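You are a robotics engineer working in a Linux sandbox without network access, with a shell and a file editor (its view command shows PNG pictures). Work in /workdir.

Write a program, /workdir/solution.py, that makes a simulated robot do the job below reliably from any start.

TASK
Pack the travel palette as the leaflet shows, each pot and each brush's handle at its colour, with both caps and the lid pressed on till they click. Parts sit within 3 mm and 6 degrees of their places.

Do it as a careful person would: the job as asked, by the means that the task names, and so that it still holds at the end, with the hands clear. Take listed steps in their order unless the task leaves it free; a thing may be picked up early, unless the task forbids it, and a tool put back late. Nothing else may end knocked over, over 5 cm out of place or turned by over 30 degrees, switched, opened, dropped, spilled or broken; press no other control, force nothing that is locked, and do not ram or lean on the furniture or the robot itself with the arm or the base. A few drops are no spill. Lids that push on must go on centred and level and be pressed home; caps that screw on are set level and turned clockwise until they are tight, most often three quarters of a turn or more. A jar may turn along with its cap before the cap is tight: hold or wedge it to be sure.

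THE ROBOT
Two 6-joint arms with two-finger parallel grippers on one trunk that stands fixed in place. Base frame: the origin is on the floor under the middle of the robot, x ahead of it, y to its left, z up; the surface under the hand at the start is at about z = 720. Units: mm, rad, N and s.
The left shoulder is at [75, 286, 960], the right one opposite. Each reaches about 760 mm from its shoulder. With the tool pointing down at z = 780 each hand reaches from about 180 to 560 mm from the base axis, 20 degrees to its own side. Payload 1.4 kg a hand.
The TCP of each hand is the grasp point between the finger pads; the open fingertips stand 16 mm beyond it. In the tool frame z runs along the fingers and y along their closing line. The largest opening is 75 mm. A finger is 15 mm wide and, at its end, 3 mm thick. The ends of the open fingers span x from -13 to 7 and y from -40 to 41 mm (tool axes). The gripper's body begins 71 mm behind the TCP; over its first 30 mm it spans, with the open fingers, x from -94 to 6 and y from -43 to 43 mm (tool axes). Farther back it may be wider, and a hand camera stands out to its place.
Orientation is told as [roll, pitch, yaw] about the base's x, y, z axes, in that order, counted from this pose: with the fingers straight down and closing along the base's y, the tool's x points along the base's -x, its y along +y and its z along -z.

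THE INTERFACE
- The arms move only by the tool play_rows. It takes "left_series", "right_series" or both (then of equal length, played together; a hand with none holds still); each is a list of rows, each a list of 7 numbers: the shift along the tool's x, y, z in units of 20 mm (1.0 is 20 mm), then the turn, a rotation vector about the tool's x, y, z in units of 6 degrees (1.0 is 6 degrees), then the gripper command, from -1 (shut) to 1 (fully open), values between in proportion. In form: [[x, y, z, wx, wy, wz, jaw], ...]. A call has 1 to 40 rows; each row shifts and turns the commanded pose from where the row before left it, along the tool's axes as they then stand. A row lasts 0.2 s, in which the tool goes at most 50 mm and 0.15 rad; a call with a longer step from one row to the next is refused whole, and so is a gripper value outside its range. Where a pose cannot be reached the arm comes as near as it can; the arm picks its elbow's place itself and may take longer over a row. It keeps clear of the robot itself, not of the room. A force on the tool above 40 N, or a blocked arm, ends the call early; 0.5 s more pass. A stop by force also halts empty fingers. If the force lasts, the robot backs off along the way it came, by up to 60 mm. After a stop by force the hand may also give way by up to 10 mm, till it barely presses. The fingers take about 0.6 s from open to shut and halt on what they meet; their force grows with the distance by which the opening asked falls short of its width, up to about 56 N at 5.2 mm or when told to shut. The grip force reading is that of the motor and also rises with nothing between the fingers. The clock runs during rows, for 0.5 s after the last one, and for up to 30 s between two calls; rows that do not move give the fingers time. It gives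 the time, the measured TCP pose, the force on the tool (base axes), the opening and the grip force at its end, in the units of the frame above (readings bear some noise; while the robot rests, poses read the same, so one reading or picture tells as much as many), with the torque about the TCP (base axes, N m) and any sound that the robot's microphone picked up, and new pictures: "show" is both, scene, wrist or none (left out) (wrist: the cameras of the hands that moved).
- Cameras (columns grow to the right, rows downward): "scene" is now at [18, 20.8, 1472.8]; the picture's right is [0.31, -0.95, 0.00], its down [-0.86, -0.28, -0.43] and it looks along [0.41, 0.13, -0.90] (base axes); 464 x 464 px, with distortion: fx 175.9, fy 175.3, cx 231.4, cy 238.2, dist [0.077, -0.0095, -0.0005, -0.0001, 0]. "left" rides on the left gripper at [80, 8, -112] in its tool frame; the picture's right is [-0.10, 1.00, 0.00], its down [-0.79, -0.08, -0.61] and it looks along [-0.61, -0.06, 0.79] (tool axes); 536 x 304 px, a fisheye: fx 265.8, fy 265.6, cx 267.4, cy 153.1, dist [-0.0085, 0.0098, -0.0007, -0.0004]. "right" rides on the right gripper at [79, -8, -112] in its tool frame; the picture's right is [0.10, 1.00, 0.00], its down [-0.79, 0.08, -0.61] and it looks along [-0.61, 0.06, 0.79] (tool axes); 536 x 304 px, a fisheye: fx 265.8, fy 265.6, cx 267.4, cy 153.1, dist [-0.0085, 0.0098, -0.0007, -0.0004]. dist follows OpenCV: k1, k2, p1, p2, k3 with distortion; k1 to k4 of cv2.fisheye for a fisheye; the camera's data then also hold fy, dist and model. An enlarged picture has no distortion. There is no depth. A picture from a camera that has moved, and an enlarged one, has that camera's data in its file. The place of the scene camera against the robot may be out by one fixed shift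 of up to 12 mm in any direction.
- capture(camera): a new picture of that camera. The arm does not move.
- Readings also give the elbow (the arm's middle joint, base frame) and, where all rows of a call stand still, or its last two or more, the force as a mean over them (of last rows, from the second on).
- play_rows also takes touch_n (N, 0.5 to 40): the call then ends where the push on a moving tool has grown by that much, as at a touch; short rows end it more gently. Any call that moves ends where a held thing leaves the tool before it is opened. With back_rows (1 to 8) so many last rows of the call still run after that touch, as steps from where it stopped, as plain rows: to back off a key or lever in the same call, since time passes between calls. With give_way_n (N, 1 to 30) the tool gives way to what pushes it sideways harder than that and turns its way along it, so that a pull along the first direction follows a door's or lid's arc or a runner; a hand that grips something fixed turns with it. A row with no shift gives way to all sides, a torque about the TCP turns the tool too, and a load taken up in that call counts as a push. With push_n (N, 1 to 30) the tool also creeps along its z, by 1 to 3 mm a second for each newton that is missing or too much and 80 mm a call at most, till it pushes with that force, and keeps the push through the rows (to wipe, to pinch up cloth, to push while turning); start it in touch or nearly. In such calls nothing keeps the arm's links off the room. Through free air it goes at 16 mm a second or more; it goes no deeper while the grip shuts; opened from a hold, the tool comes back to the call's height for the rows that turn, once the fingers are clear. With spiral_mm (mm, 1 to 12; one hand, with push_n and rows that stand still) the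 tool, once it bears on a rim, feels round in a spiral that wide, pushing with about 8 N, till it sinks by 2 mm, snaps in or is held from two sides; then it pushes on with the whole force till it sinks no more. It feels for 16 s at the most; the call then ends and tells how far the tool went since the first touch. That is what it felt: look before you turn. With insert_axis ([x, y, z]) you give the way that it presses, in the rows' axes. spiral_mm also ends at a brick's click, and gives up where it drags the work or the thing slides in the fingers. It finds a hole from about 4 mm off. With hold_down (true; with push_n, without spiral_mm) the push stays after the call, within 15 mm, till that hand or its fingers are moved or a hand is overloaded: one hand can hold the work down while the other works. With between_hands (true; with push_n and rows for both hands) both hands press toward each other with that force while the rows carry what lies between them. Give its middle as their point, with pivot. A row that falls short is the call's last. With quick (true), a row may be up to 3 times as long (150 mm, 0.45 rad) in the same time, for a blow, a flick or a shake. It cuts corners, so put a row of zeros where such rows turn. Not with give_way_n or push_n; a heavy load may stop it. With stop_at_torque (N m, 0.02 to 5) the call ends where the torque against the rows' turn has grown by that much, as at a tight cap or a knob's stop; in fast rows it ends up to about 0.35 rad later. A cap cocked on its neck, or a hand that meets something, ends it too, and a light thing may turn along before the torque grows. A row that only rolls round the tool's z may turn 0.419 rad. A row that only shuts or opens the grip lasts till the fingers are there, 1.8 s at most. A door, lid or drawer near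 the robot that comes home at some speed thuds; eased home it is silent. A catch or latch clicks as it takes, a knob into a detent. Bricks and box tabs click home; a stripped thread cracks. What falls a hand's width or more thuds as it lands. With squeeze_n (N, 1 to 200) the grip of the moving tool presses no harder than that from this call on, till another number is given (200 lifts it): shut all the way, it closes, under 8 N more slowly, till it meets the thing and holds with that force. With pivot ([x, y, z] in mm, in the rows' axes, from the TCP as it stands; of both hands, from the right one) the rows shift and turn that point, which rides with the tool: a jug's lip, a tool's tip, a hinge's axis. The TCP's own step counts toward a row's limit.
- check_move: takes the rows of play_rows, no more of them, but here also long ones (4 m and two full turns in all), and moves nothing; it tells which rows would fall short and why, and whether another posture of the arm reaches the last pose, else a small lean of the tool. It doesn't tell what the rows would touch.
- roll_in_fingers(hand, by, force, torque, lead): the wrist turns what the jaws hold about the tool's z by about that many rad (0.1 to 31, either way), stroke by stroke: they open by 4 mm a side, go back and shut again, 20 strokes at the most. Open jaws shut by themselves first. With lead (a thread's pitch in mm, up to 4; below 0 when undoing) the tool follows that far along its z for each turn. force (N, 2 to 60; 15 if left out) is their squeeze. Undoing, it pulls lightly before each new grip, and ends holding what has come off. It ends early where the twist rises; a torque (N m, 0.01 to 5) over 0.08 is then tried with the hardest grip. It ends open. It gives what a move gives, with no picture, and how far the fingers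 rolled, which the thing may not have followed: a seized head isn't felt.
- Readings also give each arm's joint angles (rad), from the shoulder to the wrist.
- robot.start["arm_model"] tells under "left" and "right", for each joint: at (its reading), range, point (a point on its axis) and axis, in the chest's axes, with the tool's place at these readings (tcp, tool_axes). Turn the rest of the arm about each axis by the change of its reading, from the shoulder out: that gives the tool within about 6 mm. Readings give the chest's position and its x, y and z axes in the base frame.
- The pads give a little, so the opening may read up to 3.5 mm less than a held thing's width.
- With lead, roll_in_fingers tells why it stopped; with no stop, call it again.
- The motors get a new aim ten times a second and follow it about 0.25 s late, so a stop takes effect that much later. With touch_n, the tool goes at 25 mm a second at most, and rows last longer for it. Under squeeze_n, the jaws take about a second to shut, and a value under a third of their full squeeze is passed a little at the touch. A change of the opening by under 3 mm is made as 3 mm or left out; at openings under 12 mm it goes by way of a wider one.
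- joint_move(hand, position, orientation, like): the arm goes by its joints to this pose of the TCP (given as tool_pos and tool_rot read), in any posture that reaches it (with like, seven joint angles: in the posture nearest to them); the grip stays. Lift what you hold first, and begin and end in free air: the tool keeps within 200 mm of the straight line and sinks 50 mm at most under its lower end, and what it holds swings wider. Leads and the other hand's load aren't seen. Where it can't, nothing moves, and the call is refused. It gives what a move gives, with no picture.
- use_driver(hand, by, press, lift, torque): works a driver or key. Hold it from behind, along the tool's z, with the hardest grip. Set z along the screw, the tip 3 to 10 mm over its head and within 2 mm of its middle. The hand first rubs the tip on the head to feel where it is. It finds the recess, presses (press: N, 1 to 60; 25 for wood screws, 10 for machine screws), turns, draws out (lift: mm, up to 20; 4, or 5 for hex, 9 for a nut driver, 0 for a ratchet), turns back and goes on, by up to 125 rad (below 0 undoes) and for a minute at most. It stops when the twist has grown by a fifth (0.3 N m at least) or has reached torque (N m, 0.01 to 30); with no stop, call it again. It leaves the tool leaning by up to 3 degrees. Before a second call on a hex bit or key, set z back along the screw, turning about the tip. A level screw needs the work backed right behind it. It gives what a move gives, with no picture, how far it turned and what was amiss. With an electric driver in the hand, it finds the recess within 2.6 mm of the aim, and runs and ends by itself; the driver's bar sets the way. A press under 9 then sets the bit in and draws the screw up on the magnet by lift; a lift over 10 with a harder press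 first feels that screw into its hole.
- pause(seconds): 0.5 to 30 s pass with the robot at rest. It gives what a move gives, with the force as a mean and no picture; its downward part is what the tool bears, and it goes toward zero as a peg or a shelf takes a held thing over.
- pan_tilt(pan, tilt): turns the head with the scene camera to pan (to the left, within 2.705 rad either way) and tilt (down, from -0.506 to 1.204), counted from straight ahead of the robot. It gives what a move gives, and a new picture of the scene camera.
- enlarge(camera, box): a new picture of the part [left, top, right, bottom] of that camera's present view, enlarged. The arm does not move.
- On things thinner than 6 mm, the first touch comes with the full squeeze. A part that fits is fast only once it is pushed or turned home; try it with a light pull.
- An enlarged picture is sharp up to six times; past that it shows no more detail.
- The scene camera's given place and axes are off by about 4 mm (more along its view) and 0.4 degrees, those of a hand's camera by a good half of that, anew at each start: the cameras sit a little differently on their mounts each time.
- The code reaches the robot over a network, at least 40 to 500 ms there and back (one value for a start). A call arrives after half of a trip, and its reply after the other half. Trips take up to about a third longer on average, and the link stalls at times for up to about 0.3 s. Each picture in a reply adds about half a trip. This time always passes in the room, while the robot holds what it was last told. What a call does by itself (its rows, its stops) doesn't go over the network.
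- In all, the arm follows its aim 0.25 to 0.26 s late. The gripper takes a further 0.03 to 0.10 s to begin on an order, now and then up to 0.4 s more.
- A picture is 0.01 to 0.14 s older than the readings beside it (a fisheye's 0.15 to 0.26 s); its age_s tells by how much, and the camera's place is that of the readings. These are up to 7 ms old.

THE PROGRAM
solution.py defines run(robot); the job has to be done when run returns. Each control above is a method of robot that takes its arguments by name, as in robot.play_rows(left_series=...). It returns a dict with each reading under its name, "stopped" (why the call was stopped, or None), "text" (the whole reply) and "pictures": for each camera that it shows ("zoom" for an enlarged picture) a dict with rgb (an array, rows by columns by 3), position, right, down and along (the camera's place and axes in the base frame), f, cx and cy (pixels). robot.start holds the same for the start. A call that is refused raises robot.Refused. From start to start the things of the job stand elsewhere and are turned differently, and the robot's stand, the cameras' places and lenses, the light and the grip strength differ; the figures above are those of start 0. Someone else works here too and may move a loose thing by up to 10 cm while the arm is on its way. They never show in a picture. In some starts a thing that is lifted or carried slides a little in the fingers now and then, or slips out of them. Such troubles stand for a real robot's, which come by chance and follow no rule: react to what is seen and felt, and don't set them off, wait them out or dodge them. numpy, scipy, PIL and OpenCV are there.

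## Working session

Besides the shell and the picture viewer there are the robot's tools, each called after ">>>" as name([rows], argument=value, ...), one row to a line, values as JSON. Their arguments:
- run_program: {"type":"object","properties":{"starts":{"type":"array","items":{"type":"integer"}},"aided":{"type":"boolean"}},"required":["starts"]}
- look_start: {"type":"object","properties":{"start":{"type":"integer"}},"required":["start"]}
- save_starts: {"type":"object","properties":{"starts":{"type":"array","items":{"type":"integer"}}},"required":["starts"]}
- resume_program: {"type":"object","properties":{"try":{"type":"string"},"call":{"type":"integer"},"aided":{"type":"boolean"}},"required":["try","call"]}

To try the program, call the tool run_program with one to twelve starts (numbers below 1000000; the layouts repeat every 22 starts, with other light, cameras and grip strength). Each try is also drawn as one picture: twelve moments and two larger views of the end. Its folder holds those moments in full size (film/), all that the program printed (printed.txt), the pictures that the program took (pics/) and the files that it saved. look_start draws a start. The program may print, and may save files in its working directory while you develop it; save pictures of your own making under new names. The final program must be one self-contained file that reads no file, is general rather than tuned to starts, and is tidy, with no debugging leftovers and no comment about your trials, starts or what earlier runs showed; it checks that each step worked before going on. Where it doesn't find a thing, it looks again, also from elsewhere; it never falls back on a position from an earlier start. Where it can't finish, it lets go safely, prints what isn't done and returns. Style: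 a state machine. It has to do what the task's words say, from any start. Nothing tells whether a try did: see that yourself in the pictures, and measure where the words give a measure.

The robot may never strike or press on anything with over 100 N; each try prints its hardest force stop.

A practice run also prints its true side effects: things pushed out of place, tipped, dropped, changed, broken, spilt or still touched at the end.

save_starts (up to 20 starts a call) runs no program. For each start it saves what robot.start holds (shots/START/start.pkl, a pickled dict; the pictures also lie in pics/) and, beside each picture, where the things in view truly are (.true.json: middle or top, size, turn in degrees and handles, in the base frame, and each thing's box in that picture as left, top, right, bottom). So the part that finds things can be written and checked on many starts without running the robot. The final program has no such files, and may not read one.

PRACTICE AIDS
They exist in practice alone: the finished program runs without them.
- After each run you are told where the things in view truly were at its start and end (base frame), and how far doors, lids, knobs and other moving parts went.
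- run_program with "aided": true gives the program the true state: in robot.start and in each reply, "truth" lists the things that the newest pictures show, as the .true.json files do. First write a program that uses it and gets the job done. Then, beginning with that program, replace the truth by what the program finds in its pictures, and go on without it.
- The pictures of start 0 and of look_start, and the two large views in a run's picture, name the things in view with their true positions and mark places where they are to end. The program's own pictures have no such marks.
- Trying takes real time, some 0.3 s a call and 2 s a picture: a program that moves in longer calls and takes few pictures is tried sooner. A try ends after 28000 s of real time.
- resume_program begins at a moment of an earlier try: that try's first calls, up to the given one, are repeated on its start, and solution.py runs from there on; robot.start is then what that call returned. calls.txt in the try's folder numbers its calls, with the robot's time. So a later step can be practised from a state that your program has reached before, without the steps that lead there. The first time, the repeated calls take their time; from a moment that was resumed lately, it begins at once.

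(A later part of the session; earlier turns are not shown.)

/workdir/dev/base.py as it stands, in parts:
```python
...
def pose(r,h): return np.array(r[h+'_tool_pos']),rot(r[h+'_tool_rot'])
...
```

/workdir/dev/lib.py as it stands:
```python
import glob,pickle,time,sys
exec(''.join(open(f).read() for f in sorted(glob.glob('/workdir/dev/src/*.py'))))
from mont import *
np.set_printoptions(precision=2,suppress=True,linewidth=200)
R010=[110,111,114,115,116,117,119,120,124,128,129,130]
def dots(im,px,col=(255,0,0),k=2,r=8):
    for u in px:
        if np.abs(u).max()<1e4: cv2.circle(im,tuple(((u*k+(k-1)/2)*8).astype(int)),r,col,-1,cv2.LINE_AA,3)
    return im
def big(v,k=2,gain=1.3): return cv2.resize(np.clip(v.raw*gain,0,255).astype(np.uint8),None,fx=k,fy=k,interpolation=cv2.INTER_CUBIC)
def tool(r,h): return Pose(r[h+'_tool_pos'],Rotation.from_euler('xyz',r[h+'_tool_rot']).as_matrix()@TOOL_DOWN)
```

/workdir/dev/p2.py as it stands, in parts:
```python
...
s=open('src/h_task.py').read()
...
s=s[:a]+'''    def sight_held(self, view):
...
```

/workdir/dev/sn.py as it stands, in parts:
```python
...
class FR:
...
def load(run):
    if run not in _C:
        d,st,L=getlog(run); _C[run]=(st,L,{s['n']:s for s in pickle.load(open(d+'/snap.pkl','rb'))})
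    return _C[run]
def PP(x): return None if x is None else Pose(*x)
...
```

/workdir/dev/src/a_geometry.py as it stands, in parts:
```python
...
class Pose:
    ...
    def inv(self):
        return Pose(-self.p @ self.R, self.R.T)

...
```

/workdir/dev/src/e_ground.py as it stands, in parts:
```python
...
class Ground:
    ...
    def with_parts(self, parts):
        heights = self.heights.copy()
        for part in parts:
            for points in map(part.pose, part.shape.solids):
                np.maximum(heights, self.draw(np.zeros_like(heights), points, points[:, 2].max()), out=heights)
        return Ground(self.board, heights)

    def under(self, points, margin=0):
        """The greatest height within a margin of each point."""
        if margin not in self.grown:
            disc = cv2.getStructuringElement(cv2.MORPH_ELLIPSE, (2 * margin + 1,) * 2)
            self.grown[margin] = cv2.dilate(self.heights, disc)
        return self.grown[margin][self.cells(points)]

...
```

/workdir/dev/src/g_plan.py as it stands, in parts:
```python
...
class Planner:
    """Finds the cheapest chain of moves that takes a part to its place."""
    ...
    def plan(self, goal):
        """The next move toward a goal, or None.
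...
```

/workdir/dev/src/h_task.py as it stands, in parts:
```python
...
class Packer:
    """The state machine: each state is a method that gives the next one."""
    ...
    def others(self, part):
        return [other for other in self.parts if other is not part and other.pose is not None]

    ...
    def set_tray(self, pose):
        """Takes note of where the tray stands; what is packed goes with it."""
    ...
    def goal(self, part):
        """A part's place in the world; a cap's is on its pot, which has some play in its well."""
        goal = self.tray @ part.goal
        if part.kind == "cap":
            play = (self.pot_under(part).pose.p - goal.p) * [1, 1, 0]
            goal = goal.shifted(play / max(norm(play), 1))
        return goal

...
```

```bash
cd /workdir/dev; cat src/g_plan.py
```

```text
# ---------------------------------------------------------------- planning

WIDTH = {"pot": 34.3, "cap": 34.6, "brush": 9.2, "lid": 13.3}
SQUEEZE = {"pot": 25, "cap": 25, "brush": 20, "lid": 45}
PLACING_LEAN = {"pot": 28 * DEG, "cap": 18 * DEG, "brush": 30 * DEG, "lid": 15 * DEG}
STEP_COST, NO_WAY, HOVER = 3.0, 1e3, 45.0


def opening_to_take(part):
    return WIDTH[part.kind] + (15 if part.kind != "lid" else 26)


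def opening_to_leave(part):
    return WIDTH[part.kind] + (7 if part.kind != "brush" else 5)


def grips(part, raised):
    """Poses of the tool in the part's frame; a brush that is raised on ribs can be taken deeper."""
    def grip(R, point, depth):
        return Pose(point - R[:, 2] * depth, R)

    def over(tip_z, pitch, depth):
        """Takes an upright thing about its axis, the lowest of the fingertips at tip_z."""
        lift = (16 - depth) * np.cos(pitch) + 5.5 * abs(np.sin(pitch))
        return grip(tool_axes(0, pitch), Z * (tip_z + lift), depth)
    pitches = np.radians(np.arange(-30, 53, 5))
    if part.kind == "cap":
        from_above = [over(2.5 - CAP_HALF, pitch * DEG, 11) for pitch in range(-65, 61, 5)]
        return from_above + [Pose(R=FLIP) @ grip for grip in from_above if part.pose.axis[2] < 0.5]
    if part.kind == "lid":
        return [over(2.5 - HANDLE_HALF[2], pitch, 9) for pitch in pitches]
    if part.kind == "brush":
        depth = 11 if raised else 14
        return [grip(swing(X, Z) @ tool_axes(yaw, pitch), Z * station, depth)
                for yaw in (0, np.pi) for pitch in pitches for station in (-20, -5)]
    upright = [over(15.5 - POT_HALF, pitch, 4 if pitch < 38 * DEG else 8) for pitch in pitches]
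    lying = [grip(tool_axes(0, side * pitch * DEG), Z * 3, 7) for side in (1, -1) for pitch in range(55, 141, 5)]
    by_ends = [grip(turn(Y * side * np.pi / 2) @ tool_axes(yaw * DEG, pitch * DEG), Z * part.shape.z[[0, -1]].mean(), 10)
               for side in (1, -1) for yaw in (90, -90) for pitch in (-15, 0, 15, 25, 33, 40, 47)]
    return upright + lying + by_ends


def alike(part, pose):
    """All poses that put the part in the same place."""
    if part.kind == "brush":
        return [pose]
    if part.kind == "lid":
        return [pose, pose @ Pose(R=turn(Z * np.pi))]
    if abs(pose.axis[2]) < 0.5:
        across = unit(np.cross(Z, pose.axis))
        return [Pose(pose.p, np.c_[np.cross(y, pose.axis), y, pose.axis]) for y in (across, -across)]
    return [Pose(pose.p, swing(Z, pose.axis) @ turn(Z * spin)) for spin in np.radians(np.arange(0, 360, 12))]


def aligned(part, pose, like):
    """Of the poses that put the part in the same place, the one that is turned most like another."""
    if part.kind == "lid":
        return min(alike(part, pose), key=lambda other: norm((other - like)[3:]))
    return Pose(pose.p, swing(like.axis, pose.axis) @ like.R)


def between_pads(part, pose):
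    """A part's pose in the tool's frame once the closing pads have centred and squared it."""
    if part.kind == "lid":
        across = pose.R[:, 1] * np.sign(pose.R[1, 1])
    elif abs(pose.axis[1]) > 0.7:
        return pose
    else:
        across = unit(Y - pose.axis * pose.axis[1])
    return Pose(pose.p * [1, 0, 1], swing(across, Y) @ pose.R)


@dataclass
class Move:
    """One pick and place: the part's poses before and after, and the tool's pose in the part's frame."""
    arm: Arm
    grip: Pose
    source: Pose
    place: Pose
    final: bool
    opening: float
    rough: bool = False
    rakes: bool = False


class Planner:
    """Finds the cheapest chain of moves that takes a part to its place."""

    def __init__(self, arms, ground, part, shunned):
        self.arms, self.ground, self.part, self.shunned = arms, ground, part, shunned
        self.grips = grips(part, part.pose.p[2] - ground.under(part.pose([0, 0, -12]), 10) > 9)

    def costs(self, arm, p, R, opening):
        """What it costs to have the tool at these poses: for reach, lean and want of room."""
        cost = np.full(len(p), NO_WAY)
        index = np.flatnonzero((R[:, 2, 2] < -0.62) & (norm((p - 240 * R[:, :, 2] - arm.links.points[0])[:, :2], axis=1) < 590))
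        points = p[index, None] + arm.outline(opening) @ R[index].transpose(0, 2, 1)
        room = {margin: (points[..., 2] - self.ground.under(points, margin)).min(1) for margin in (1, 3, 6, 10)}
        crowding = 2.5 * (room[3] < 1) + 0.8 * (room[6] < 1) + 0.3 * (room[10] < 1)
        index, crowding = index[room[1] > 0.5], crowding[room[1] > 0.5]
        if len(index):
            p, R = p[index], R[index]
            q, possible = arm.postures(p + HOVER * Z, R)
            low = arm.links.solve(p - arm.lasting_errors(q)[:, :3], arm.links.chain(q)[1], q, rounds=3)[0]
            shelf = np.minimum(arm.links.shelf_room(q), arm.links.shelf_room(low))
            slack = np.minimum(arm.links.slack(q), arm.links.slack(low))
            lean = np.arccos(np.clip(-R[:, 2, 2], -1, 1))
            total = (crowding + (lean / (28 * DEG)) ** 2 + 0.3 * (R[:, 2, 0] > 0.05) + 0.25 * q[:, 5] ** 2
                     + 10 * np.clip(0.95 - q[:, 2], 0, 1) ** 2 + 12 * np.clip(0.3 - slack, 0, 1) ** 2
                     + 3 * np.clip(1 - shelf / 35, 0, 1))
            for other, pose in self.shunned:
                similar = (norm(p - pose.p, axis=1) < 25) & (np.sum(R * pose.R, axis=(1, 2)) > 2.9)
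                total += 4 * (similar & (other is arm))
            cost[index] = np.where(possible & (slack > 0.05) & (shelf > 8), total, NO_WAY)
        return cost

    def table(self, arm, poses, opening, extra=0.0):
        """For each grip, the cheapest of these poses of the part: costs and poses."""
        R, p = np.array([pose.R for pose in poses])[:, None], np.array([pose.p for pose in poses])[:, None]
        tool_p = p + apply(R, np.array([grip.p for grip in self.grips]))
        tool_R = R @ np.array([grip.R for grip in self.grips])
        cost = self.costs(arm, tool_p.reshape(-1, 3), tool_R.reshape(-1, 3, 3), opening).reshape(len(poses), -1)
        cost += np.reshape(extra, (-1, 1))
        return cost.min(0), [poses[i] for i in cost.argmin(0)]

    def spots(self, count):
        """Free, flat spots on the board that are near to both arms."""
        grid = np.array(list(itertools.product(np.arange(-139, 140, 20), np.arange(-410, 200, 10), [0])), float)
        points = self.ground.board(grid)
        points = points[self.ground.under(points, 24) < BOARD_Z + 1]
        reach = np.max([norm((points - arm.links.points[0])[:, :2], axis=1) for arm in self.arms], axis=0)
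        chosen = []
        for point in points[np.argsort(reach + 60 * (self.ground.under(points, 55) > BOARD_Z + LIP + 2))]:
            if len(chosen) < count and all(norm(point - other) > 45 for other in chosen):
                chosen.append(point)
        return chosen

    def set_on(self, spot, R):
        return Pose(spot - Z * (self.part.shape.hull @ R[2]).min(), R)

    def stations(self, count, source):
        """Resting places on the way: the poses there, and (pose, cost) for each way to set the part down."""
        stations, toppled = [], source.axis[2] < 0.5
        for spot in self.spots(count):
            upright = alike(self.part, self.set_on(spot, np.eye(3)))
            leans = (0, -8, 8, -16, 16) if toppled else (0, -12, 12, -24, 24) if leaning(source) else (0,)
            stations.append((upright, [(self.set_on(spot, pose.R @ turn(Y * lean * DEG)), (lean / 10) ** 2)
                                       for pose in upright for lean in leans]))
            for heading in np.radians(np.arange(0, 360, 30)) if toppled else ():
                lying = alike(self.part, self.set_on(spot, turn(Z * heading) @ swing(Z, X)))
                leans = (0,) if source.axis[2] > -0.5 else (0, -10, 10)
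                stations.append((lying, [(self.set_on(spot, pose.R @ turn(Y * lean * DEG)), (lean / 10) ** 2)
                                         for pose in lying for lean in leans]))
        return stations

    def first_move(self, goal, opening, spots=0, rough=False):
        """The first move of the cheapest chain by way of so many spots, and the chain's cost."""
        part = self.part
        goals = alike(part, goal)
        if part.kind == "brush":
            goals = [aligned(part, goal, part.pose)]
        sources = alike(part, Pose(part.pose.p) if rough else part.pose)
        stations = [(sources, []), *self.stations(spots, sources[0]), ([], [(pose, 0) for pose in goals])]
        steepness = np.array([angle_between((goals[0] @ grip).axis, -Z) for grip in self.grips]) / PLACING_LEAN[part.kind]
        best, first = np.full((len(stations),) * 2, NO_WAY), {}
        for arm in self.arms:
            leave = {i: self.table(arm, poses, opening_to_take(part) if i else opening)
                     for i, (poses, _) in enumerate(stations) if poses}
            arrive = {j: self.table(arm, [way[0] for way in ways], opening_to_leave(part), [way[1] for way in ways])
                      for j, (_, ways) in enumerate(stations) if ways}
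            for i, j in itertools.product(leave, arrive):
                final = j == len(stations) - 1
                total = leave[i][0] + arrive[j][0] + STEP_COST
                total += final * (np.minimum(steepness, 3) ** 4 + (i == 0) * (12 * leaning(part.pose) + NO_WAY * rough))
                k = total.argmin()
                if total[k] < best[i, j]:
                    best[i, j] = total[k]
                    first[i, j] = Move(arm, self.grips[k], leave[i][1][k], arrive[j][1][k], final, opening, rough)
        rest = np.r_[np.full(len(stations) - 1, NO_WAY), 0]
        for _ in range(4):
            rest = np.minimum(rest, (best + rest).min(1))
        j = 1 + (best[0] + rest)[1:].argmin()
        return (first[0, j], rest[0]) if rest[0] < NO_WAY else (None, NO_WAY)

    def raking_move(self):
        """A move that draws a brush off a wall, the fingers leaning away from that, or None."""
        source, opening, options = self.part.pose, opening_to_leave(self.part), [(NO_WAY, None)]
        sides = [side for side in (1, -1) if self.ground.under(source([0, -9 * side, -12]), 3) > source.p[2] - 2]
        for arm, side, offset, way in itertools.product(self.arms, sides, (4, 5, 6, 7, 8), (16, 10)):
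            thin_end = Pose([-1.5, side * offset, -80], turn(-Z * side * 10 * DEG) @ swing(X, Z))
            self.grips = [thin_end @ Pose(R=tool_axes(yaw, pitch * DEG)) @ Pose(-Z * 14)
                          for yaw in (0, np.pi) for pitch in range(-20, 21, 5)]
            place = source @ Pose(Y * side * way)
            costs = self.table(arm, [source], opening)[0] + self.table(arm, [place], opening)[0] + 2 * offset - way / 4
            move = Move(arm, self.grips[costs.argmin()], source, place, False, opening, rakes=True)
            options.append((costs.min(), move))
        return min(options, key=lambda option: option[0])[1]

    def plan(self, goal):
        """The next move toward a goal, or None.

        Where there is no other way the fingers open less, or graze, or take a pot about its middle however it lies.
        """
        narrow = opening_to_leave(self.part)
        for opening in (opening_to_take(self.part), narrow, narrow - 5):
            move, cost = self.first_move(goal, opening)
            for spots in () if self.part.slim else (2, 6):
                if cost > 2 * STEP_COST + (0.5 if spots == 2 else 14):
                    move, cost = self.first_move(goal, opening, spots)
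            if move:
                move.opening = max(opening, narrow)
                return move
        if self.part.kind == "brush":
            return self.raking_move()
        moves = (self.first_move(goal, opening, 6, rough=True)[0] for opening in (60, 54, 48) if self.part.kind == "pot")
        return next(filter(None, moves), None)
```

```bash
cd /workdir/dev; sed -n 1,330p src/h_task.py
```

```text
# ---------------------------------------------------------------- the head

class Head:
    """The scene camera; the tray tells by how much its given pose is off."""

    def __init__(self, robot):
        self.robot, self.correction, self.balance, self.wide = robot, Pose(), np.ones(3), None

    def face(self, point):
        pan = float(np.arctan2(point[1] - 60, point[0]))
        self.wide = self.robot.pan_tilt(pan=pan, tilt=1.0)["pictures"]["scene"]

    def look(self, frame, area):
        """An enlarged view of an area (x0, x1, y0, y1) in a frame, with the robot's shelf masked."""
        wide = self.wide
        local = (self.correction @ camera_pose(wide)).inv(frame(corners_of((*area, 0, 10))))
        matrix = np.array([[wide["f"], 0, wide["cx"]], [0, wide["fy"], wide["cy"]], [0, 0, 1]])
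        pixels = cv2.projectPoints(local, np.zeros(3), np.zeros(3), matrix, np.array(wide["dist"]))[0][:, 0]
        box = np.clip(np.r_[pixels.min(0), pixels.max(0)], 0, len(wide["rgb"]) - 1)
        picture = self.robot.enlarge(camera="scene", box=[int(v) for v in box])["pictures"]["zoom"]
        view = View(picture, self.correction @ camera_pose(picture), self.balance)
        view.cover(view.free, self.correction(corners_of(SHELF)))
        return view


# ---------------------------------------------------------------- the job

TRAY_AREA = (-170, 170, -190, 190)
SURVEY_AREAS = (TRAY_AREA, (-200, 240, -470, -170), (-170, 170, 170, 480))
TRAY_TURNS = np.radians(np.arange(-12, 13, 3))
STOWED = {"aside": (300, 440, 930, 30 * DEG), "parked": (30, 590, 950, 90 * DEG)}
# The score of a fit that counts as a find, and the slant under which a cap doesn't show which side is open.
FOUND, SIDE_ON = 1.05, 0.28
# How far above its place a part is still clear of what takes it, and how far above it may come to bear.
ENTRY = {"pot": DECK - WELL_FLOOR, "cap": 8.0, "brush": RIB_TOP - NOTCH + 2, "lid": LIP - LEDGE}
BEARING = {"pot": 4.0, "cap": 5.5, "brush": 3.5, "lid": 5.5}
# Where a part is aimed, from its place, each time that it doesn't go in.
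NUDGES = np.array([(0, 0, 0), (0, 0, 0), (1.5, 0, 0), (-1.5, 0, 0), (0, 1.5, 0), (0, -1.5, 0)])
MOST_ATTEMPTS, MOST_TROUBLES = 22, 24


class Packer:
    """The state machine: each state is a method that gives the next one."""

    def __init__(self, robot):
        self.robot, self.head, self.parts = robot, Head(robot), leaflet_parts()
        self.arms = [Arm(robot, "left"), Arm(robot, "right")]
        self.stowed = {arm: None for arm in self.arms}
        self.ground = Ground(Pose(), np.full(Ground.SIZE, BOARD_Z + 80, np.float32))
        self.first_views = self.board = self.tray = self.arm = self.part = self.move = self.held = None
        self.queue, self.stuck, self.shunned = list(self.parts), None, []
        self.audited, self.troubles, self.misses = False, 0, 0

    def run(self):
        state = self.find_tray
        while state and self.troubles < MOST_TROUBLES + 4:
            try:
                state = state()
            except (Trouble, self.robot.Refused, np.linalg.LinAlgError, cv2.error) as trouble:
                print("Trouble in %s: %s" % (state.__name__, trouble))
                self.troubles += 1
                state = self.recover
        undone = [part.name for part in self.parts if not part.packed]
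        print("Not done: " + ", ".join(undone) if undone else "The palette is packed.")

    # ---- the world

    def others(self, part):
        return [other for other in self.parts if other is not part and other.pose is not None]

    def pot_under(self, cap):
        return next(part for part in self.parts if part.kind == "pot" and part.paint == cap.paint)

    def set_tray(self, pose):
        """Takes note of where the tray stands; what is packed goes with it."""
        tray = Pose([*pose.p[:2], BOARD_Z], swing(pose.axis, Z) @ pose.R)
        for part in self.parts:
            if part.packed:
                part.pose = tray @ self.tray.inv @ part.pose
        self.board, self.tray = self.board or tray, tray
        self.ground = Ground.bare(self.board, tray)

    def goal(self, part):
        """A part's place in the world; a cap's is on its pot, which has some play in its well."""
        goal = self.tray @ part.goal
        if part.kind == "cap":
            play = (self.pot_under(part).pose.p - goal.p) * [1, 1, 0]
            goal = goal.shifted(play / max(norm(play), 1))
        return goal

    def support(self, part):
        """What a part may rest on."""
        return self.ground.with_parts([other for other in self.others(part) if other.packed or other.kind == "brush"])

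    def seated(self, part, pose):
        """The nearest pose in which a part rests level on something, or None."""
        if leaning(pose) or part.kind == "brush":
            return None
        goal = self.goal(part) if part.kind != "cap" or self.pot_under(part).packed else None
        if goal and norm((pose.p - goal.p) * [1, 1, 0.5 if part.snaps else 2]) < 8:
            return squared(Pose([*pose.p[:2], goal.p[2]], pose.R)) if part.clicked == part.snaps else None
        return self.support(part).seated(part, pose)

    def in_place(self, part):
        miss = part.pose - aligned(part, self.goal(part), part.pose)
        if part.snaps:
            return part.clicked and norm(miss[:2]) < 12
        if part.kind == "pot":
            return norm(miss[:2]) < 3 and -4 < miss[2] < 2.5 and norm(miss[3:]) < 5 * DEG
        return norm(miss[:3]) < (2 if part.attempts < 6 else 2.5) and norm(miss[3:]) < 3 * DEG

    def as_planned(self):
        """Takes the part's newest pose into the move; tells whether the plan still suits it."""
        part, move = self.part, self.move
        source = aligned(part, Pose(part.pose.p) if move.rough else part.pose, move.source)
        change, move.source = source - move.source, source
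        return norm(change[:3]) < 10 and norm(change[3:]) < 0.2

    def aim(self):
        """The tool's pose that puts the held part at its place."""
        move, part = self.move, self.part
        place = aligned(part, self.goal(part), move.place).shifted(NUDGES[self.misses]) if move.final else move.place
        return aligned(part, place, place @ move.grip @ self.held) @ self.held.inv

    # ---- moving about

    def travel(self, pose):
        self.stowed[self.arm] = None
        if self.held is None:
            self.arm.travel(pose, self.ground.with_parts(self.others(None)))
        else:
            load = self.held(np.vstack([self.part.shape.skin, *self.part.shape.solids]))
            self.arm.travel(pose, self.ground.with_parts(self.others(self.part)), load)

    def stow(self, arm, where):
        """Takes an arm to the side ("aside") or out of the head's sight ("parked")."""
        if self.stowed[arm] not in (where, "parked"):
            x, y, z, yaw = STOWED[where]
            pose = Pose([x, arm.side * y, z], tool_axes(arm.side * yaw, 0))
            arm.travel(pose, self.ground.with_parts(self.others(None)), height=860)
            self.stowed[arm] = where

    def call_on(self, arm):
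        """Makes room for an arm, which is to work next."""
        self.arm = arm
        self.stow(next(other for other in self.arms if other is not arm), "aside")

    def viewpoint(self, point, height, turned=0.0, least_pitch=0.0):
        """A pose at a height over the board from which the hand's camera sees a point, or None."""
        arm, poses = self.arm, []
        offset = point - arm.links.points[0]
        for extra, pitch in itertools.product((0, 45, -45, 90, -90), np.arange(least_pitch, 50 * DEG, 5 * DEG)):
            R = tool_axes(np.arctan2(offset[1], offset[0]) + turned + extra * DEG, pitch)
            eye, ray = R @ arm.mount.p, R @ [-0.48, 0, 0.88]
            poses.append(Pose(point - eye - ray * (point[2] - eye[2] - BOARD_Z - height) / ray[2], R))
        q, possible = arm.postures(np.array([pose.p for pose in poses]), np.array([pose.R for pose in poses]))
        possible &= (q[:, 2] > 0.6) & (arm.links.shelf_room(q) > 30)
        return poses[possible.argmax()] if possible.any() else None

    # ---- looking

    def unhidden(self, view, part):
        """The mask of a view without the parts that may hide this one (or the tray, for None)."""
        free = view.free.copy()
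        for other in self.others(part):
            if part is None or view.depth(other.pose.p) < view.depth(part.pose.p) - 8:
                view.cover(free, other.pose(other.shape.hull), 4)
        return free

    def sight_tray(self, view, doubtful=False):
        """Finds the tray in a view, where it is expected or within a hand's width of that."""
        free = self.unhidden(view, None)
        if view.shows(TRAY_MARKS(self.tray, view.pose.p)[0], free).sum() < 50:
            return None
        fits = [Fit(self.tray)]
        for reach in () if doubtful else (14, 50):
            if fits[-1].support < 0.72:
                near = slide_edges(view, TRAY_MARKS, self.tray, reach, free)
                fits.append(fit_tray(view, near, spread(10, 0.04), free))
        rough = fits[-1].support < 0.72 and search_tray(view, self.tray, 110, TRAY_TURNS)
        if rough:
            fits.append(fit_tray(view, rough, spread(30, 0.1), free, 8))
        fit = max(fits, key=lambda fit: fit.support)
        return fit if fit.support > 0.55 and fit.matched > 60 else None

    def anchor(self, view):
        """Learns the arm's errors from the tray, if a view shows enough of it."""
        arm = self.arm
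        fit = self.sight_tray(view, not arm.calibrated)
        if fit is None:
            return False
        if not arm.calibrated:
            gains = white_balance(view, fit.pose)
            arm.balance = arm.balance if gains is None else gains
        elif norm((fit.pose.p - self.tray.p)[:2]) > 20:
            if fit.support < 0.75:
                return False
            self.set_tray(fit.pose)
        arm.learn(fit.pose, self.tray, fit.information, np.r_[[0.2] * 3, [0.001] * 3])
        view.pose = arm.camera
        return True

    def sight_near(self, view, part, slack):
        """Finds a part within some mm of its last known pose; in deep shadow its edges alone tell."""
        free, ground = self.unhidden(view, part), self.support(part)
        known = part.pose if ground.uneven(part.pose.p) else squared(part.pose)
        reach = int(np.clip(slack * view.f / view.depth(known.p), 3, 24))
        starts = [known, slide_edges(view, ground.screened(part.shape, known), known, reach, free)]
        if part.kind == "brush" and part.lifted and slack > 10:
            starts += [self.goal(brush) for brush in self.parts if brush.kind == "brush" and not brush.packed]
        fits = [fit_resting(view, part, start, ground, free) for start in starts]
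        if part.slim:
            poses = [known.nudged(np.r_[0, 0, 0, Z * angle * DEG]) for angle in (0, -2, 2, -5, 5)]
        else:
            poses = [known] + ground.stances(part, known.p, 9) * (slack > 10 or part.kind == "cap")
        fits += fit_stances(view, part, poses, ground, free, slack)
        if slack > 10 and not part.slim and best_of(fits).support < (0.78 if part.kind == "pot" else 0.9):
            fits += fit_freely(view, part, known, ground, free)
        for fit in fits:
            if abs(fit.pose.axis @ unit(view.pose.p - fit.pose.p)) < SIDE_ON:
                fit.pose = max(both_ways(part, fit.pose), key=lambda pose: pose.axis @ known.axis)
        return best_of(fit for fit in fits if fit.support > (0.55 if fit.score > (0 if fit is fits[0] else 0.6) else 0.85))

    def sight(self, view, part, slack):
        """Finds a part near its last known pose or, failing that, anywhere in a view."""
        fit = part.pose and self.sight_near(view, part, slack)
        if fit:
            return fit
        twins = [other for other in self.others(part) if other.paint == part.paint and other.slim == part.slim]
        return next((fit for fit in search_part(view, part, self.support(part), view.free)
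                     if fit.score > FOUND and fit.support > 0.6
                     and all(norm(fit.pose.p - twin.pose.p) > 22 for twin in twins if not twin.lost)), None)

    def candidates(self, view, first_view, part):
        """Where a loose part may be in a view of the head; one that has been moved shows against the first view."""
        fits, ground = [], self.support(part)
        if part.lifted:
            news = view.news(first_view)
            fits += filter(None, [self.sight_near(news, part, 5), *search_part(news, part, ground, view.free)])
            for fit in fits:
                fit.colour += 0.5
        fits += search_part(view, part, ground, view.free)
        for fit in fits:
            fit.colour -= 0.25 * sum(norm(fit.pose.p - point) < 15 for point in part.missed_at)
            fit.colour -= 1 - view.shows(fit.pose(part.shape.hull), view.whole).mean()
        return [fit for fit in fits if fit.score > FOUND]

    def still_there(self, view, part):
        """Whether a view shows a packed part at its place; what is under a cap or the lid can't have left."""
        if any(other.clicked and (other.kind == "lid" or (part.kind, part.paint) == ("pot", other.paint)) for other in self.parts):
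            return True
        fit = self.sight_near(view, part, 5)
        return fit is not None and norm(np.cross(fit.pose.p - part.pose.p, unit(part.pose.p - view.pose.p))) < 4

    def track(self, slack, wide=False):
        """Measures the part while it isn't held, and learns from the tray or from what the part rests on."""
        arm, part = self.arm, self.part
        view = arm.look(WIDE if wide or part.kind == "brush" else CLOSE)
        anchored = self.anchor(view)
        fit = self.sight(view, part, slack)
        part.lost = fit is None
        if part.lost:
            return False
        known, part.pose = part.pose, fit.pose
        if part.kind == "brush":
            return True
        free, ground, leans = self.unhidden(view, part), self.support(part), leaning(fit.pose)
        fit = fit_part(view, part, fit.pose, spread(10, 0.1), free, ground=ground)
        in_hand, rest = arm.tool.inv @ fit.pose, not leans and self.seated(part, fit.pose)
        if rest and not anchored:
            stayed = known is not None and norm(rest.p - known.p) < 12 and not part.slim
            across, tilt = 3 if stayed else 300, 0.05 if part.slim else 0.015
            arm.learn(fit.pose, Pose([*(known if stayed else rest).p[:2], rest.p[2]], rest.R), fit.information,
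                      np.array([across, across, 1, tilt, tilt, 3]))
            view.pose = arm.camera
        part.pose = arm.tool @ in_hand
        rest = not leans and self.seated(part, part.pose)
        if rest:
            level = fit_part(view, part, part.pose, spread([8, 8, 0.05], [0.001, 0.001, 0.1]), free, rest, ground)
            part.pose = level.pose if level.support > fit.support - 0.15 else part.pose
        return True

    def sight_held(self, view):
        """Finds the held part: as it was, slid in the fingers, or turned in them too; the simpler, the likelier."""
        part, tool = self.part, self.arm.tool
        expected, axes = tool @ self.held, np.kron(np.eye(2), tool.R)

        def fits(starts, slide, pitch):
            roll = 0.001 if part.kind == "lid" else 0.01
            prior = axes @ spread([slide, 0.3, slide], [roll, pitch, roll]) @ axes.T
            return [fit_part(view, part, start, prior, view.free, expected) for start in starts]

        def slid(angles):
            poses = [expected.nudged(np.r_[0, 0, 0, tool.R[:, 1] * angle * DEG]) for angle in angles]
            return [match.pose for match in match_colours(view, part, poses, 10, view.free)]
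        dropped = [expected.shifted(-Z * drop) for drop in (0, 3, 6)]
        if part.kind == "brush":
            return fits([expected], 0.05, 0.001)[0]
        options = [(fit, 0) for fit in fits([expected], 1, 0.001)]
        options += [(fit, 0.12) for fit in fits(dropped + slid([0]), 4, 0.001)]
        options += [(fit, 0.25 if part.kind == "cap" else 0.45) for fit in fits(slid(range(-25, 26, 10)), 4, 0.15)
                    if norm((fit.pose - expected)[3:]) > 5 * DEG]
        return max(options, key=lambda option: option[0].merit - option[1])[0]

    def inspect(self):
        """Measures the held part and the tray; tells whether the tray was seen."""
        arm, part = self.arm, self.part
        view = arm.look(WIDE if part.kind == "brush" else CLOSE)
        fit = self.sight_held(view)
        if fit.support > 0.5 or part.kind == "brush":
            self.held = arm.tool.inv @ fit.pose
        part.pose = arm.tool @ self.held
        anchored = self.anchor(view) or (self.move.final and self.anchor(arm.look(WIDE)))
        part.pose = arm.tool @ self.held
        return anchored

    def misfit(self):
        """How far sideways any point of the held part is from where it is aimed."""
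        points = self.held(self.part.shape.skin)
        return norm((self.aim()(points) - self.arm.tool(points))[:, :2], axis=1).max()

    # ---- the states

    def find_tray(self):
        """Finds the tray with the head's camera, which fixes the world's frame."""
        for arm in self.arms:
            self.stow(arm, "parked")
        for y in (180, -120, 480):
            guess = Pose([440, y, BOARD_Z])
            self.head.face(guess.p)
```

```bash
cd /workdir/dev; sed -n 331,600p src/h_task.py
```

```text
            rough = search_tray(self.head.look(guess, (-230, 230, -280, 280)), guess, 200, TRAY_TURNS)
            if rough is None:
                continue
            self.head.face(rough.p)
            view = self.head.look(rough, TRAY_AREA)
            rough = search_tray(view, rough, 30, TRAY_TURNS) or rough
            fit = fit_tray(view, rough, spread(30, [0.02, 0.02, 0.1]), reach=3)
            if fit.support > 0.7:
                self.set_tray(fit.pose)
                self.head.correction, self.head.balance = self.tray @ fit.pose.inv, white_balance(view, fit.pose)
                return self.survey
        raise Trouble("the tray isn't in sight")

    def survey(self):
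        """Checks with the head's camera that what is packed is still there, and finds all that isn't."""
        for arm in self.arms:
            self.stow(arm, "parked")
        views = [self.head.look(self.board, area) for area in SURVEY_AREAS]
        fit = self.sight_tray(views[0])
        if fit and norm((fit.pose.p - self.tray.p)[:2]) > 2:
            self.set_tray(fit.pose)
        loose = [part for part in self.parts if not part.packed]
        gone = [part for part in self.parts if part.packed and not self.still_there(views[0], part)]
        for view, part in itertools.product(views, self.parts):
            part.lost = part in loose + gone
            part.packed = not part.lost
            if part.packed:
                view.cover(view.free, part.pose(part.shape.hull), 2)
        self.first_views = self.first_views or views
        sightings = [(part, fit) for part in loose for view, first in zip(views, self.first_views)
                     for fit in self.candidates(view, first, part)]
        for part, fit in sorted(sightings, key=lambda sighting: -sighting[1].score):
            taken = any(other.slim == part.slim and norm(other.pose.p - fit.pose.p) < (9 if part.slim else 22)
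                        for other in self.parts if not other.lost and not other.packed)
            if part.lost and not taken:
                part.pose, part.lost = self.seated(part, fit.pose) or fit.pose, False
        return self.choose

    def choose(self):
        """Plans the next move of the first part that isn't packed."""
        self.move, self.part = None, next((part for part in self.queue if not part.packed), None)
        part = self.part
        if part is None or part.attempts >= MOST_ATTEMPTS:
            return self.finish
        if part.kind == "lid" and not self.audited:
            self.audited = True
            return self.survey
        if part.lost:
            return self.seek
        self.move = Planner(self.arms, self.ground.with_parts(self.others(part)), part, self.shunned).plan(self.goal(part))
        stuck_before, self.stuck = self.stuck is part, None if self.move else part
        if self.stuck:
            part.attempts += 3
            return self.make_room if stuck_before else self.seek
        self.call_on(self.move.arm)
        return self.approach if self.arm.calibrated else self.calibrate

    def make_room(self):
        """Lets a loose pot or brush go first if it leaves the fingers no room by the part."""
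        skin = self.part.pose(self.part.shape.skin)
        gaps = {other: norm(other.pose(other.shape.skin)[:, None] - skin, axis=2).min()
                for other in self.others(self.part) if not (other.packed or other.lost or other.snaps)}
        nearest = min(gaps, key=gaps.get, default=None)
        if nearest is None or gaps[nearest] > 25:
            return self.seek
        self.queue.sort(key=lambda part: part is not nearest)
        return self.choose

    def calibrate(self):
        """Learns an arm's errors from several views of the tray."""
        arm, fingers, anchors = self.arm, False, 0
        arm.set_opening(FULL_OPENING)
        for y, height, turned, pitch in ((0, 140, 0, 0), (-50, 110, 30, 0), (50, 110, -30, 0), (0, 90, 0, 25)):
            pose = self.viewpoint(self.tray([0, y + 20 + 50 * min(arm.side, 0), DECK]), height, turned * DEG, pitch * DEG)
            if pose:
                self.travel(pose)
                view = arm.look(WIDE)
                fingers = fingers or arm.find_fingers(view)
                anchors += self.anchor(view)
        if not fingers or anchors < 2:
            raise Trouble("the %s hand couldn't find its bearings" % arm.hand)
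        arm.calibrated = True
        return self.choose

    def seek(self):
        """Looks for the part with the hands' cameras, where it last was and then ever farther off."""
        part = self.part
        points = [self.board([x, y, 10]) for x in (-170, 0, 170) for y in range(-420, 421, 120)]
        last = points[1] if part.pose is None else part.pose.p
        for point in sorted(points + [last], key=lambda point: norm(point - last)):
            self.call_on(self.arms[int(point[1] < 0)])
            if not self.arm.calibrated:
                return self.calibrate
            pose = self.viewpoint(point, 110)
            if pose:
                self.arm.jaw = 1.0
                self.travel(pose)
                if self.track(22, wide=True):
                    part.packed = self.in_place(part)
                    return self.choose
        part.attempts += MOST_ATTEMPTS // 2
        raise Trouble("the %s isn't in sight" % part.name)

    def approach(self):
        """Brings the open fingers over the part and finds it from there."""
        move, arm, part = self.move, self.arm, self.part
        part.attempts += 1
        arm.jaw = 2 * move.opening / FULL_OPENING - 1
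        self.travel((move.source @ move.grip).shifted(Z * HOVER))
        if not self.track(22):
            part.missed_at.append(part.pose.p)
            raise Trouble("the %s isn't where it was" % part.name)
        part.packed = self.in_place(part)
        if not self.as_planned() or part.packed:
            return self.choose
        return self.rake if move.rakes else self.grasp

    def rake(self):
        """Draws a brush off the wall that it lies against, its thin end loose between the fingertips."""
        move, arm = self.move, self.arm
        for _ in range(2):
            arm.settle((move.source @ move.grip).shifted(Z * LEDGE), 0.7)
            if not self.track(6) or not self.as_planned():
                raise Trouble("the %s isn't between the fingers" % self.part.name)
        arm.settle((move.source @ move.grip).shifted(Z * LEDGE), 0.5)
        arm.lower((move.source @ move.grip).p[2] - 2)
        arm.step(arm.tool.shifted(move.place.p - move.source.p), 3)
        arm.relax()
        arm.step(arm.tool.shifted(Z * 34))
        return self.verify

    def grasp(self):
        """Lowers the fingers round the part, looking once more on the way, and shuts them."""
        move, arm, part = self.move, self.arm, self.part
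        arm.step((move.source @ move.grip).shifted(Z * (HOVER - 10)), 10)
        arm.step((move.source @ move.grip).shifted(Z * 11), 10)
        if not self.track(6):
            raise Trouble("the %s isn't between the fingers" % part.name)
        if not self.as_planned():
            return self.choose
        arm.settle((move.source @ move.grip).shifted(Z * 5), 1.0)
        if arm.lower((move.source @ move.grip).p[2]) > 3:
            raise Trouble("the fingers met something by the %s" % part.name)
        arm.set_opening(0, squeeze_n=SQUEEZE[part.kind])
        if not -5 < arm.opening - WIDTH[part.kind] < (16 if move.rough else 2.5):
            raise Trouble("the fingers didn't close on the %s" % part.name)
        self.held, arm.least_opening = between_pads(part, arm.tool.inv @ move.source), 0.6 * arm.opening
        self.misses, part.lifted = 0, True
        return self.carry

    def carry(self):
        """Takes the part to over its place, high enough to clear the neighbours if the arm is off."""
        arm, part, hover = self.arm, self.part, Z * (ENTRY[self.part.kind] + 32)
        self.travel(self.aim().shifted(hover))
        anchored = self.inspect()
        for _ in range(2):
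            if self.misfit() > 6:
                (self.travel if self.misfit() > 25 else arm.step)(self.aim().shifted(hover))
                anchored = self.inspect()
        if not self.move.final:
            return self.set_down
        if not anchored and part.attempts < 3:
            raise Trouble("the tray isn't in sight")
        if not arm.postures(self.aim().p[None], self.aim().R[None])[1][0]:
            raise Trouble("the %s can't be put in as it is held" % part.name)
        return self.insert

    def set_down(self):
        """Sets the part down at a resting place."""
        self.arm.step(self.aim().shifted(Z * 16))
        self.arm.settle(self.aim().shifted(Z * 8), 2)
        self.arm.lower(self.aim().p[2] - 8)
        return self.release

    def insert(self):
        """Lines the part up just over its place, and lowers it in."""
        arm, part, entry = self.arm, self.part, ENTRY[self.part.kind]
        arm.step(self.aim().shifted(Z * (entry + 12)), 8)
        for _ in range(4):
            arm.settle(self.aim().shifted(Z * (entry + 4)), 0.7)
            if self.inspect() and self.misfit() < 1.2:
                break
        else:
            arm.settle(self.aim().shifted(Z * (entry + 3)), 0.7)
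        arm.clicked = False
        beyond = 0 if part.kind == "brush" else 2
        if arm.lower(self.aim().p[2] - beyond) - beyond > BEARING[part.kind]:
            return self.lift_again
        return self.press if part.snaps else self.release

    def press(self):
        self.part.clicked = self.arm.press() or self.part.clicked
        self.arm.relax()
        return self.release if self.part.clicked else self.lift_again

    def lift_again(self):
        """Takes the part off a place that it didn't go into, for another go."""
        self.arm.relax()
        self.arm.step(self.arm.tool.shifted(Z * (ENTRY[self.part.kind] + 14)))
        if self.misses + 1 == len(NUDGES):
            raise Trouble("the %s doesn't go into its place" % self.part.name)
        self.misses += 1
        self.inspect()
        return self.insert

    def release(self):
        arm, part = self.arm, self.part
        arm.relax()
        part.pose, self.held = self.aim() @ self.held, None
        arm.set_opening(self.move.opening if self.move.rough else opening_to_leave(part))
        there = arm.tool
        arm.step(there.shifted(Z * 12))
        arm.step(there.shifted(Z * 34), 10)
        return self.verify

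    def verify(self):
        part = self.part
        if not self.track(8 if self.move.final else 22):
            raise Trouble("the %s isn't where it was put" % part.name)
        part.packed = self.in_place(part)
        return self.choose

    def recover(self):
        """Takes a held part back to where it was, or else lets go of it gently, and takes stock."""
        arm, move, holding = self.arm, self.move, self.arm and self.arm.least_opening
        if move and (holding or self.held is None and not self.part.lost):
            self.shunned.append((arm, (move.place if holding else move.source) @ move.grip))
        if holding and move.place is not move.source:
            arm.relax()
            self.move, self.misses = replace(move, place=move.source, final=False), 0
            return self.carry
        if self.held is not None:
            self.part.pose, self.held = arm.tool @ self.held, None
        self.move = None
        if move:
            arm.least_opening = None
            if holding:
                arm.lower(TABLE_Z)
            arm.relax()
            arm.set_opening(max(arm.opening, opening_to_leave(self.part)))
            arm.step(arm.tool.shifted(Z * 30))
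        if self.troubles >= MOST_TROUBLES:
            return self.finish
        return self.survey if self.tray else self.find_tray

    def finish(self):
        for arm in self.arms:
            self.stow(arm, "parked")


def run(robot):
    Packer(robot).run()
```

```bash
cd /workdir/dev; cat e59.py; cat t15.py; cat x5.py; cat z_debug.py; ls ../runs/027_start711
```

```text
from t19 import *
P,arm,v,s=state('023_start476',702); part=P.part; T0=P.tray
for tx,ty in ((415,230),(365,280),(515,80),(415,80)):
  D=Pose([tx-T0.p[0],ty-T0.p[1],0]); P.board=None; P.set_tray(D@T0)
  for y in (-164,-166,-168,-170,-146):
    part.pose=P.ground.laid(P.tray@Pose([6,y,5],swing(Z,X)))
    m=Planner(P.arms,P.ground.with_parts(P.others(part)),part,[]).plan(P.goal(part))
    print(tx,ty,y,m and (m.arm.hand[0],yp(m.source@m.grip),m.rakes,P.tray.inv((m.source@m.grip)([0,0,16])).round(1).tolist(),round((m.place.p-m.source.p)[1])),end=' | ')
  print()
from sn import *
from t10 import yp
run,n=sys.argv[1],int(sys.argv[2]); P,arm,v,s=None,None,None,None
st,L,S=load(run); s=S[n]; P=Packer(FR(st)); P.board=PP(s['board']); P.set_tray(PP(s['tray']))
for p,x in zip(P.parts,s['parts']): p.pose=PP(x[0]); p.packed,p.clicked,p.lost=x[1:]
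part=P.parts[s['part']]; t=time.time(); m=Planner(P.arms,P.ground.with_parts(P.others(part)),part,[]).plan(P.goal(part))
print(part.name,part.pose.p,part.pose.axis,time.time()-t,m and (m.arm.hand,yp(m.source@m.grip),yp(m.place@m.grip),m.place.p,m.place.axis))
# dev only: brushes only, each let go once or twice by the tray's wall or over the bay
_rng = np.random.default_rng(); _N = {}
_cr = Packer.carry
def carry(P):
    k = P.part.name; _N[k] = _N.get(k, 0) + 1
    if _N[k] > 2: return _cr(P)
    arm = P.arm; y = _rng.uniform(-164.5, -162.5) if _N[k] == 1 else P.part.goal.p[1] + _rng.uniform(-9, 9)
    pose = P.aim().shifted([_rng.uniform(-4, 4), y - P.part.goal.p[1], 14 if _N[k] == 1 else 30])
    P.travel(pose.shifted(Z * 25)); arm.settle(pose, 1); arm.set_opening(16); arm.step(arm.tool.shifted(Z * 25))
    print('DROPPED', k, 0, 0, arm.tool.p); raise Trouble('dropped')
Packer.carry = carry
def _main(P):
    P.queue = P.parts[10:13]; P.run()


# ======== development wrapper
import pickle, time, traceback
np.set_printoptions(precision=1, suppress=True, linewidth=220)
_LOG = []
class _Spy:
    def __init__(s, robot): s._r = robot; s.start = robot.start; s.Refused = robot.Refused; s.n = 0; s.t = 0; s.truth = {}
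    def __getattr__(s, name):
        f = getattr(s._r, name)
        def call(**k):
            s.n += 1
            try: r = f(**k)
            except s.Refused as e:
                _LOG.append((name, k, str(e))); raise
            c = dict(r); c['pictures'] = {a: {**b, 'rgb': int(b['rgb'].sum())} for a, b in (r.get('pictures') or {}).items()}
            _LOG.append((name, k, c)); s.t = r.get('time_s', s.t)
            s.truth.update({t['name']: t for t in r.get('truth') or []})
            odd = {a: b for a, b in r.items() if b and ('sound' in a or 'hear' in a or a == 'stopped')}
            if odd: print('   #%d' % s.n, odd)
            return r
        return call
def _yp(P): return '%d/%d' % (np.degrees(np.arctan2(-P.R[0, 1], P.R[1, 1])), np.degrees(np.arcsin(-P.R[2, 0])))
def _d(v): return np.r_[v[:3], np.degrees(v[3:])]
def _wrap(name, after, cls=None):
    cls = cls or Packer; f = getattr(cls, name)
    def g(self, *a, **k):
        r = f(self, *a, **k); after(self, r, *a); return r
    g.__name__ = name; setattr(cls, name, g)
def _plan(P, r):
    m = P.move
    if m and P.part: print('#%d %.0fs PLAN %s %s %s>%s %s' % (P.robot.n, P.robot.t, P.part.name, m.arm.hand, _yp(m.source @ m.grip), _yp(m.place @ m.grip), 'final' if m.final else m.place.p))
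_wrap('choose', _plan)
_wrap('survey', lambda P, r: print('#%d SURVEY tray' % P.robot.n, P.tray.p, 'lost', [p.name for p in P.parts if p.lost], 'packed', sum(p.packed for p in P.parts)))
_wrap('grasp', lambda P, r: print('  #%d grasp open %.1f' % (P.robot.n, P.arm.opening), 'REPLAN' if P.held is None else _d(P.held - P.move.grip.inv)))
_wrap('inspect', lambda P, r: print('  #%d inspect' % P.robot.n, int(r), 'held', _d(P.held - P.move.grip.inv), 'to go', _d(P.aim() - P.arm.tool), 'misfit %.1f' % P.misfit()))
_wrap('seek', lambda P, r: print('#%d SEEK' % P.robot.n, P.part.name, r.__name__))
_wrap('lift_again', lambda P, r: print('  #%d AGAIN' % P.robot.n, P.part.name))
_wrap('set_tray', lambda P, r, a: print('  #%d TRAY' % P.robot.n, P.tray.p))
def _ver(P, r):
    p = P.part
    if P.move.final: print('  #%d VERIFY %s %s' % (P.robot.n, p.name, 'ok' if p.packed else 'NOT'), _d(p.pose - aligned(p, P.goal(p), p.pose)))
_wrap('verify', _ver)
_FIT = {}
_wrap('sight', lambda P, r, *a: _FIT.update(f=r))
_wrap('anchor', lambda P, r, *a: _FIT.update(a=r))
_tr = Packer.track
def _track(P, *a, **k):
    b = P.part.pose; r = _tr(P, *a, **k); f = _FIT['f']
    print('  #%d track' % P.robot.n, 'A%d' % _FIT['a'], *(('s%.2f c%.2f' % (f.support, f.colour), P.part.pose.p - (b.p if b else 0), 'z%.1f tilt%.0f' % (P.part.pose.p[2], np.degrees(angle_between(P.part.pose.axis, Z)))) if r else ('NONE',)))
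    return r
Packer.track = _track
_l = Arm.lower
def _lower(s, h):
    b = s.tool; aim = PK.aim() if PK.held is not None else b; g = _l(s, h)
    print('  #%d lower from' % s.robot.n, (aim - b)[:2], 'to', _d(aim - s.tool)[[0, 1, 3, 4, 5]], 'gap %.1f F %.1f' % (g, s.push)); return g
Arm.lower = _lower
_pr = Arm.press
def _press(s):
    b = s.tool; r = _pr(s); print('  #%d press' % s.robot.n, r, _d(s.tool - b), 'F %.1f' % s.push); return r
Arm.press = _press
_SNAP = []
def _pp(P): return None if P is None else (P.p.copy(), P.R.copy())
_lk = Arm.look
def _look(s, *a, **k):
    v = _lk(s, *a, **k); P = PK; m = P.move
    _SNAP.append(dict(n=s.robot.n, hand=s.hand, tool=_pp(s.tool), mount=_pp(s.mount), opening=s.opening, balance=s.balance, calibrated=s.calibrated, q=s.q, lash=s.lash, reading=_pp(s.reading),
        errors=s.errors.copy(), doubt=s.doubt.astype('f4'), parts=[(_pp(p.pose), p.packed, p.clicked, p.lost) for p in P.parts], part=P.parts.index(P.part) if P.part else None, held=_pp(P.held), tray=_pp(P.tray), board=_pp(P.board),
        move=m and (_pp(m.grip), _pp(m.source), _pp(m.place), m.final), where=[f.name for f in traceback.extract_stack()[-7:-1] if f.name not in ('g', '_track')], truth={a: dict(b) for a, b in s.robot.truth.items() if 'shirt' not in a}))
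    return v
Arm.look = _look
def _main(P): P.run()
def run(robot):
    import sys, io
    global PK
    spy = _Spy(robot); t0 = time.process_time(); live = 'FAKE' not in globals(); out = sys.stdout
    if live: sys.stdout = io.StringIO()
    try:
        PK = Packer(spy); _main(PK)
        if live: PK.head.look(PK.tray, TRAY_AREA)
    except Exception: print('CRASH', traceback.format_exc())
    print('END calls %d time %.0f cpu %.0f packed %d' % (spy.n, spy.t, time.process_time() - t0, sum(p.packed for p in PK.parts)))
    if live:
        text, sys.stdout = sys.stdout.getvalue(), out
        open('debug.txt', 'w').write(text); pickle.dump(_SNAP, open('snap.pkl', 'wb')); pickle.dump((dict(robot.start), _LOG), open('log.pkl', 'wb'))
        print('\n'.join([l[:110] for l in text.splitlines() if l[:5] in ('Troub', 'CRASH', 'END c', 'Not d') and 'dropped' not in l][-6:]))
def _off(P, p):
    t = P.robot.truth.get('travel palette lid' if p.kind == 'lid' else p.name); T = P.robot.truth.get('palette tray')
    if t is None or T is None or p.pose is None: return None
    return np.r_[P.tray.inv(p.pose.p) - Pose([*T['centre'][:2], 729], turn(Z * (T['yaw'] + 90) * DEG)).inv(np.array(t['centre'], float)) - Z * 16 * (p.kind == 'lid'), np.degrees(angle_between(p.pose.axis, Z)), t['tilt']]
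def _sv(P, r):
    for p in P.parts:
        e = _off(P, p)
        if e is not None and not p.lost and (norm(e[:3]) > 7 or abs(e[3] - e[4]) > 14): print('  OFF', p.name, e)
_wrap('survey', _sv)
calls.txt
debug.txt
film
film.png
log.pkl
pics
printed.txt
snap.pkl
solution.py
```

```bash
cd /workdir/dev; export OMP_NUM_THREADS=1; cat > e60.py <<'E'
from sn import *
from t10 import yp
run,n=sys.argv[1],int(sys.argv[2])
st,L,S=load(run); s=S[n]; P=Packer(FR(st)); P.board=PP(s['board']); P.set_tray(PP(s['tray']))
for p,x in zip(P.parts,s['parts']): p.pose=PP(x[0]); p.packed,p.clicked,p.lost=x[1:]
part=P.parts[s['part']]
print(P.tray.inv(part.pose.p), P.tray.R.T@part.pose.axis, s['truth'].get(part.name), s['truth'].get('palette tray'))
pl=Planner(P.arms,P.ground.with_parts(P.others(part)),part,[])
src=part.pose
for side in (1,-1):
  print(side,[ (d,float(pl.ground.under(src([0,-d*side,-12]),3))) for d in (6,9,12,15)])
print(pl.plan(P.goal(part)))
for o in P.others(part): print(o.name,P.tray.inv(o.pose.p))
E
python e60.py 027_start711 55
```

```text
[   0.47 -167.85    5.  ] [ 1.    0.01 -0.  ] {'name': 'short flat brush', 'centre': [415.0, 114.0, 734.0], 'size': [14.0, 11.0, 195.0], 'yaw': -89.0, 'tilt': 89, 'foot_top_z': [726.0, 743.0]} {'name': 'palette tray', 'centre': [415.0, 281.0, 742.0], 'size': [318.0, 223.0, 26.0], 'yaw': -90.0, 'tilt': 0, 'foot_top_z': [729.0, 755.0]}
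1 [(6, 729.0), (9, 729.0), (12, 729.0), (15, 729.0)]
-1 [(6, 746.4000244140625), (9, 746.4000244140625), (12, 755.0), (15, 755.0)]
None
cadmium red pot [  66.81 -345.57   18.25]
sap green pot [   0.83 -412.44   18.25]
lamp black pot [ 132.23 -412.79   18.25]
cobalt blue pot [ -63.87 -345.47   18.25]
lemon yellow pot [  67.43 -413.06   18.25]
raw sienna pot [ 147.08 -326.3    18.25]
burnt sienna pot [   1.02 -345.5    18.25]
titanium white pot [ -63.21 -412.96   18.25]
white pot cap [-152.63 -439.09    7.33]
blue pot cap [-147.12 -310.31    5.7 ]
fan blender brush [  -8.94 -199.18   20.  ]
sable brush [  -6.98 -291.05   20.  ]
lid [  1.02 316.31  40.  ]
```

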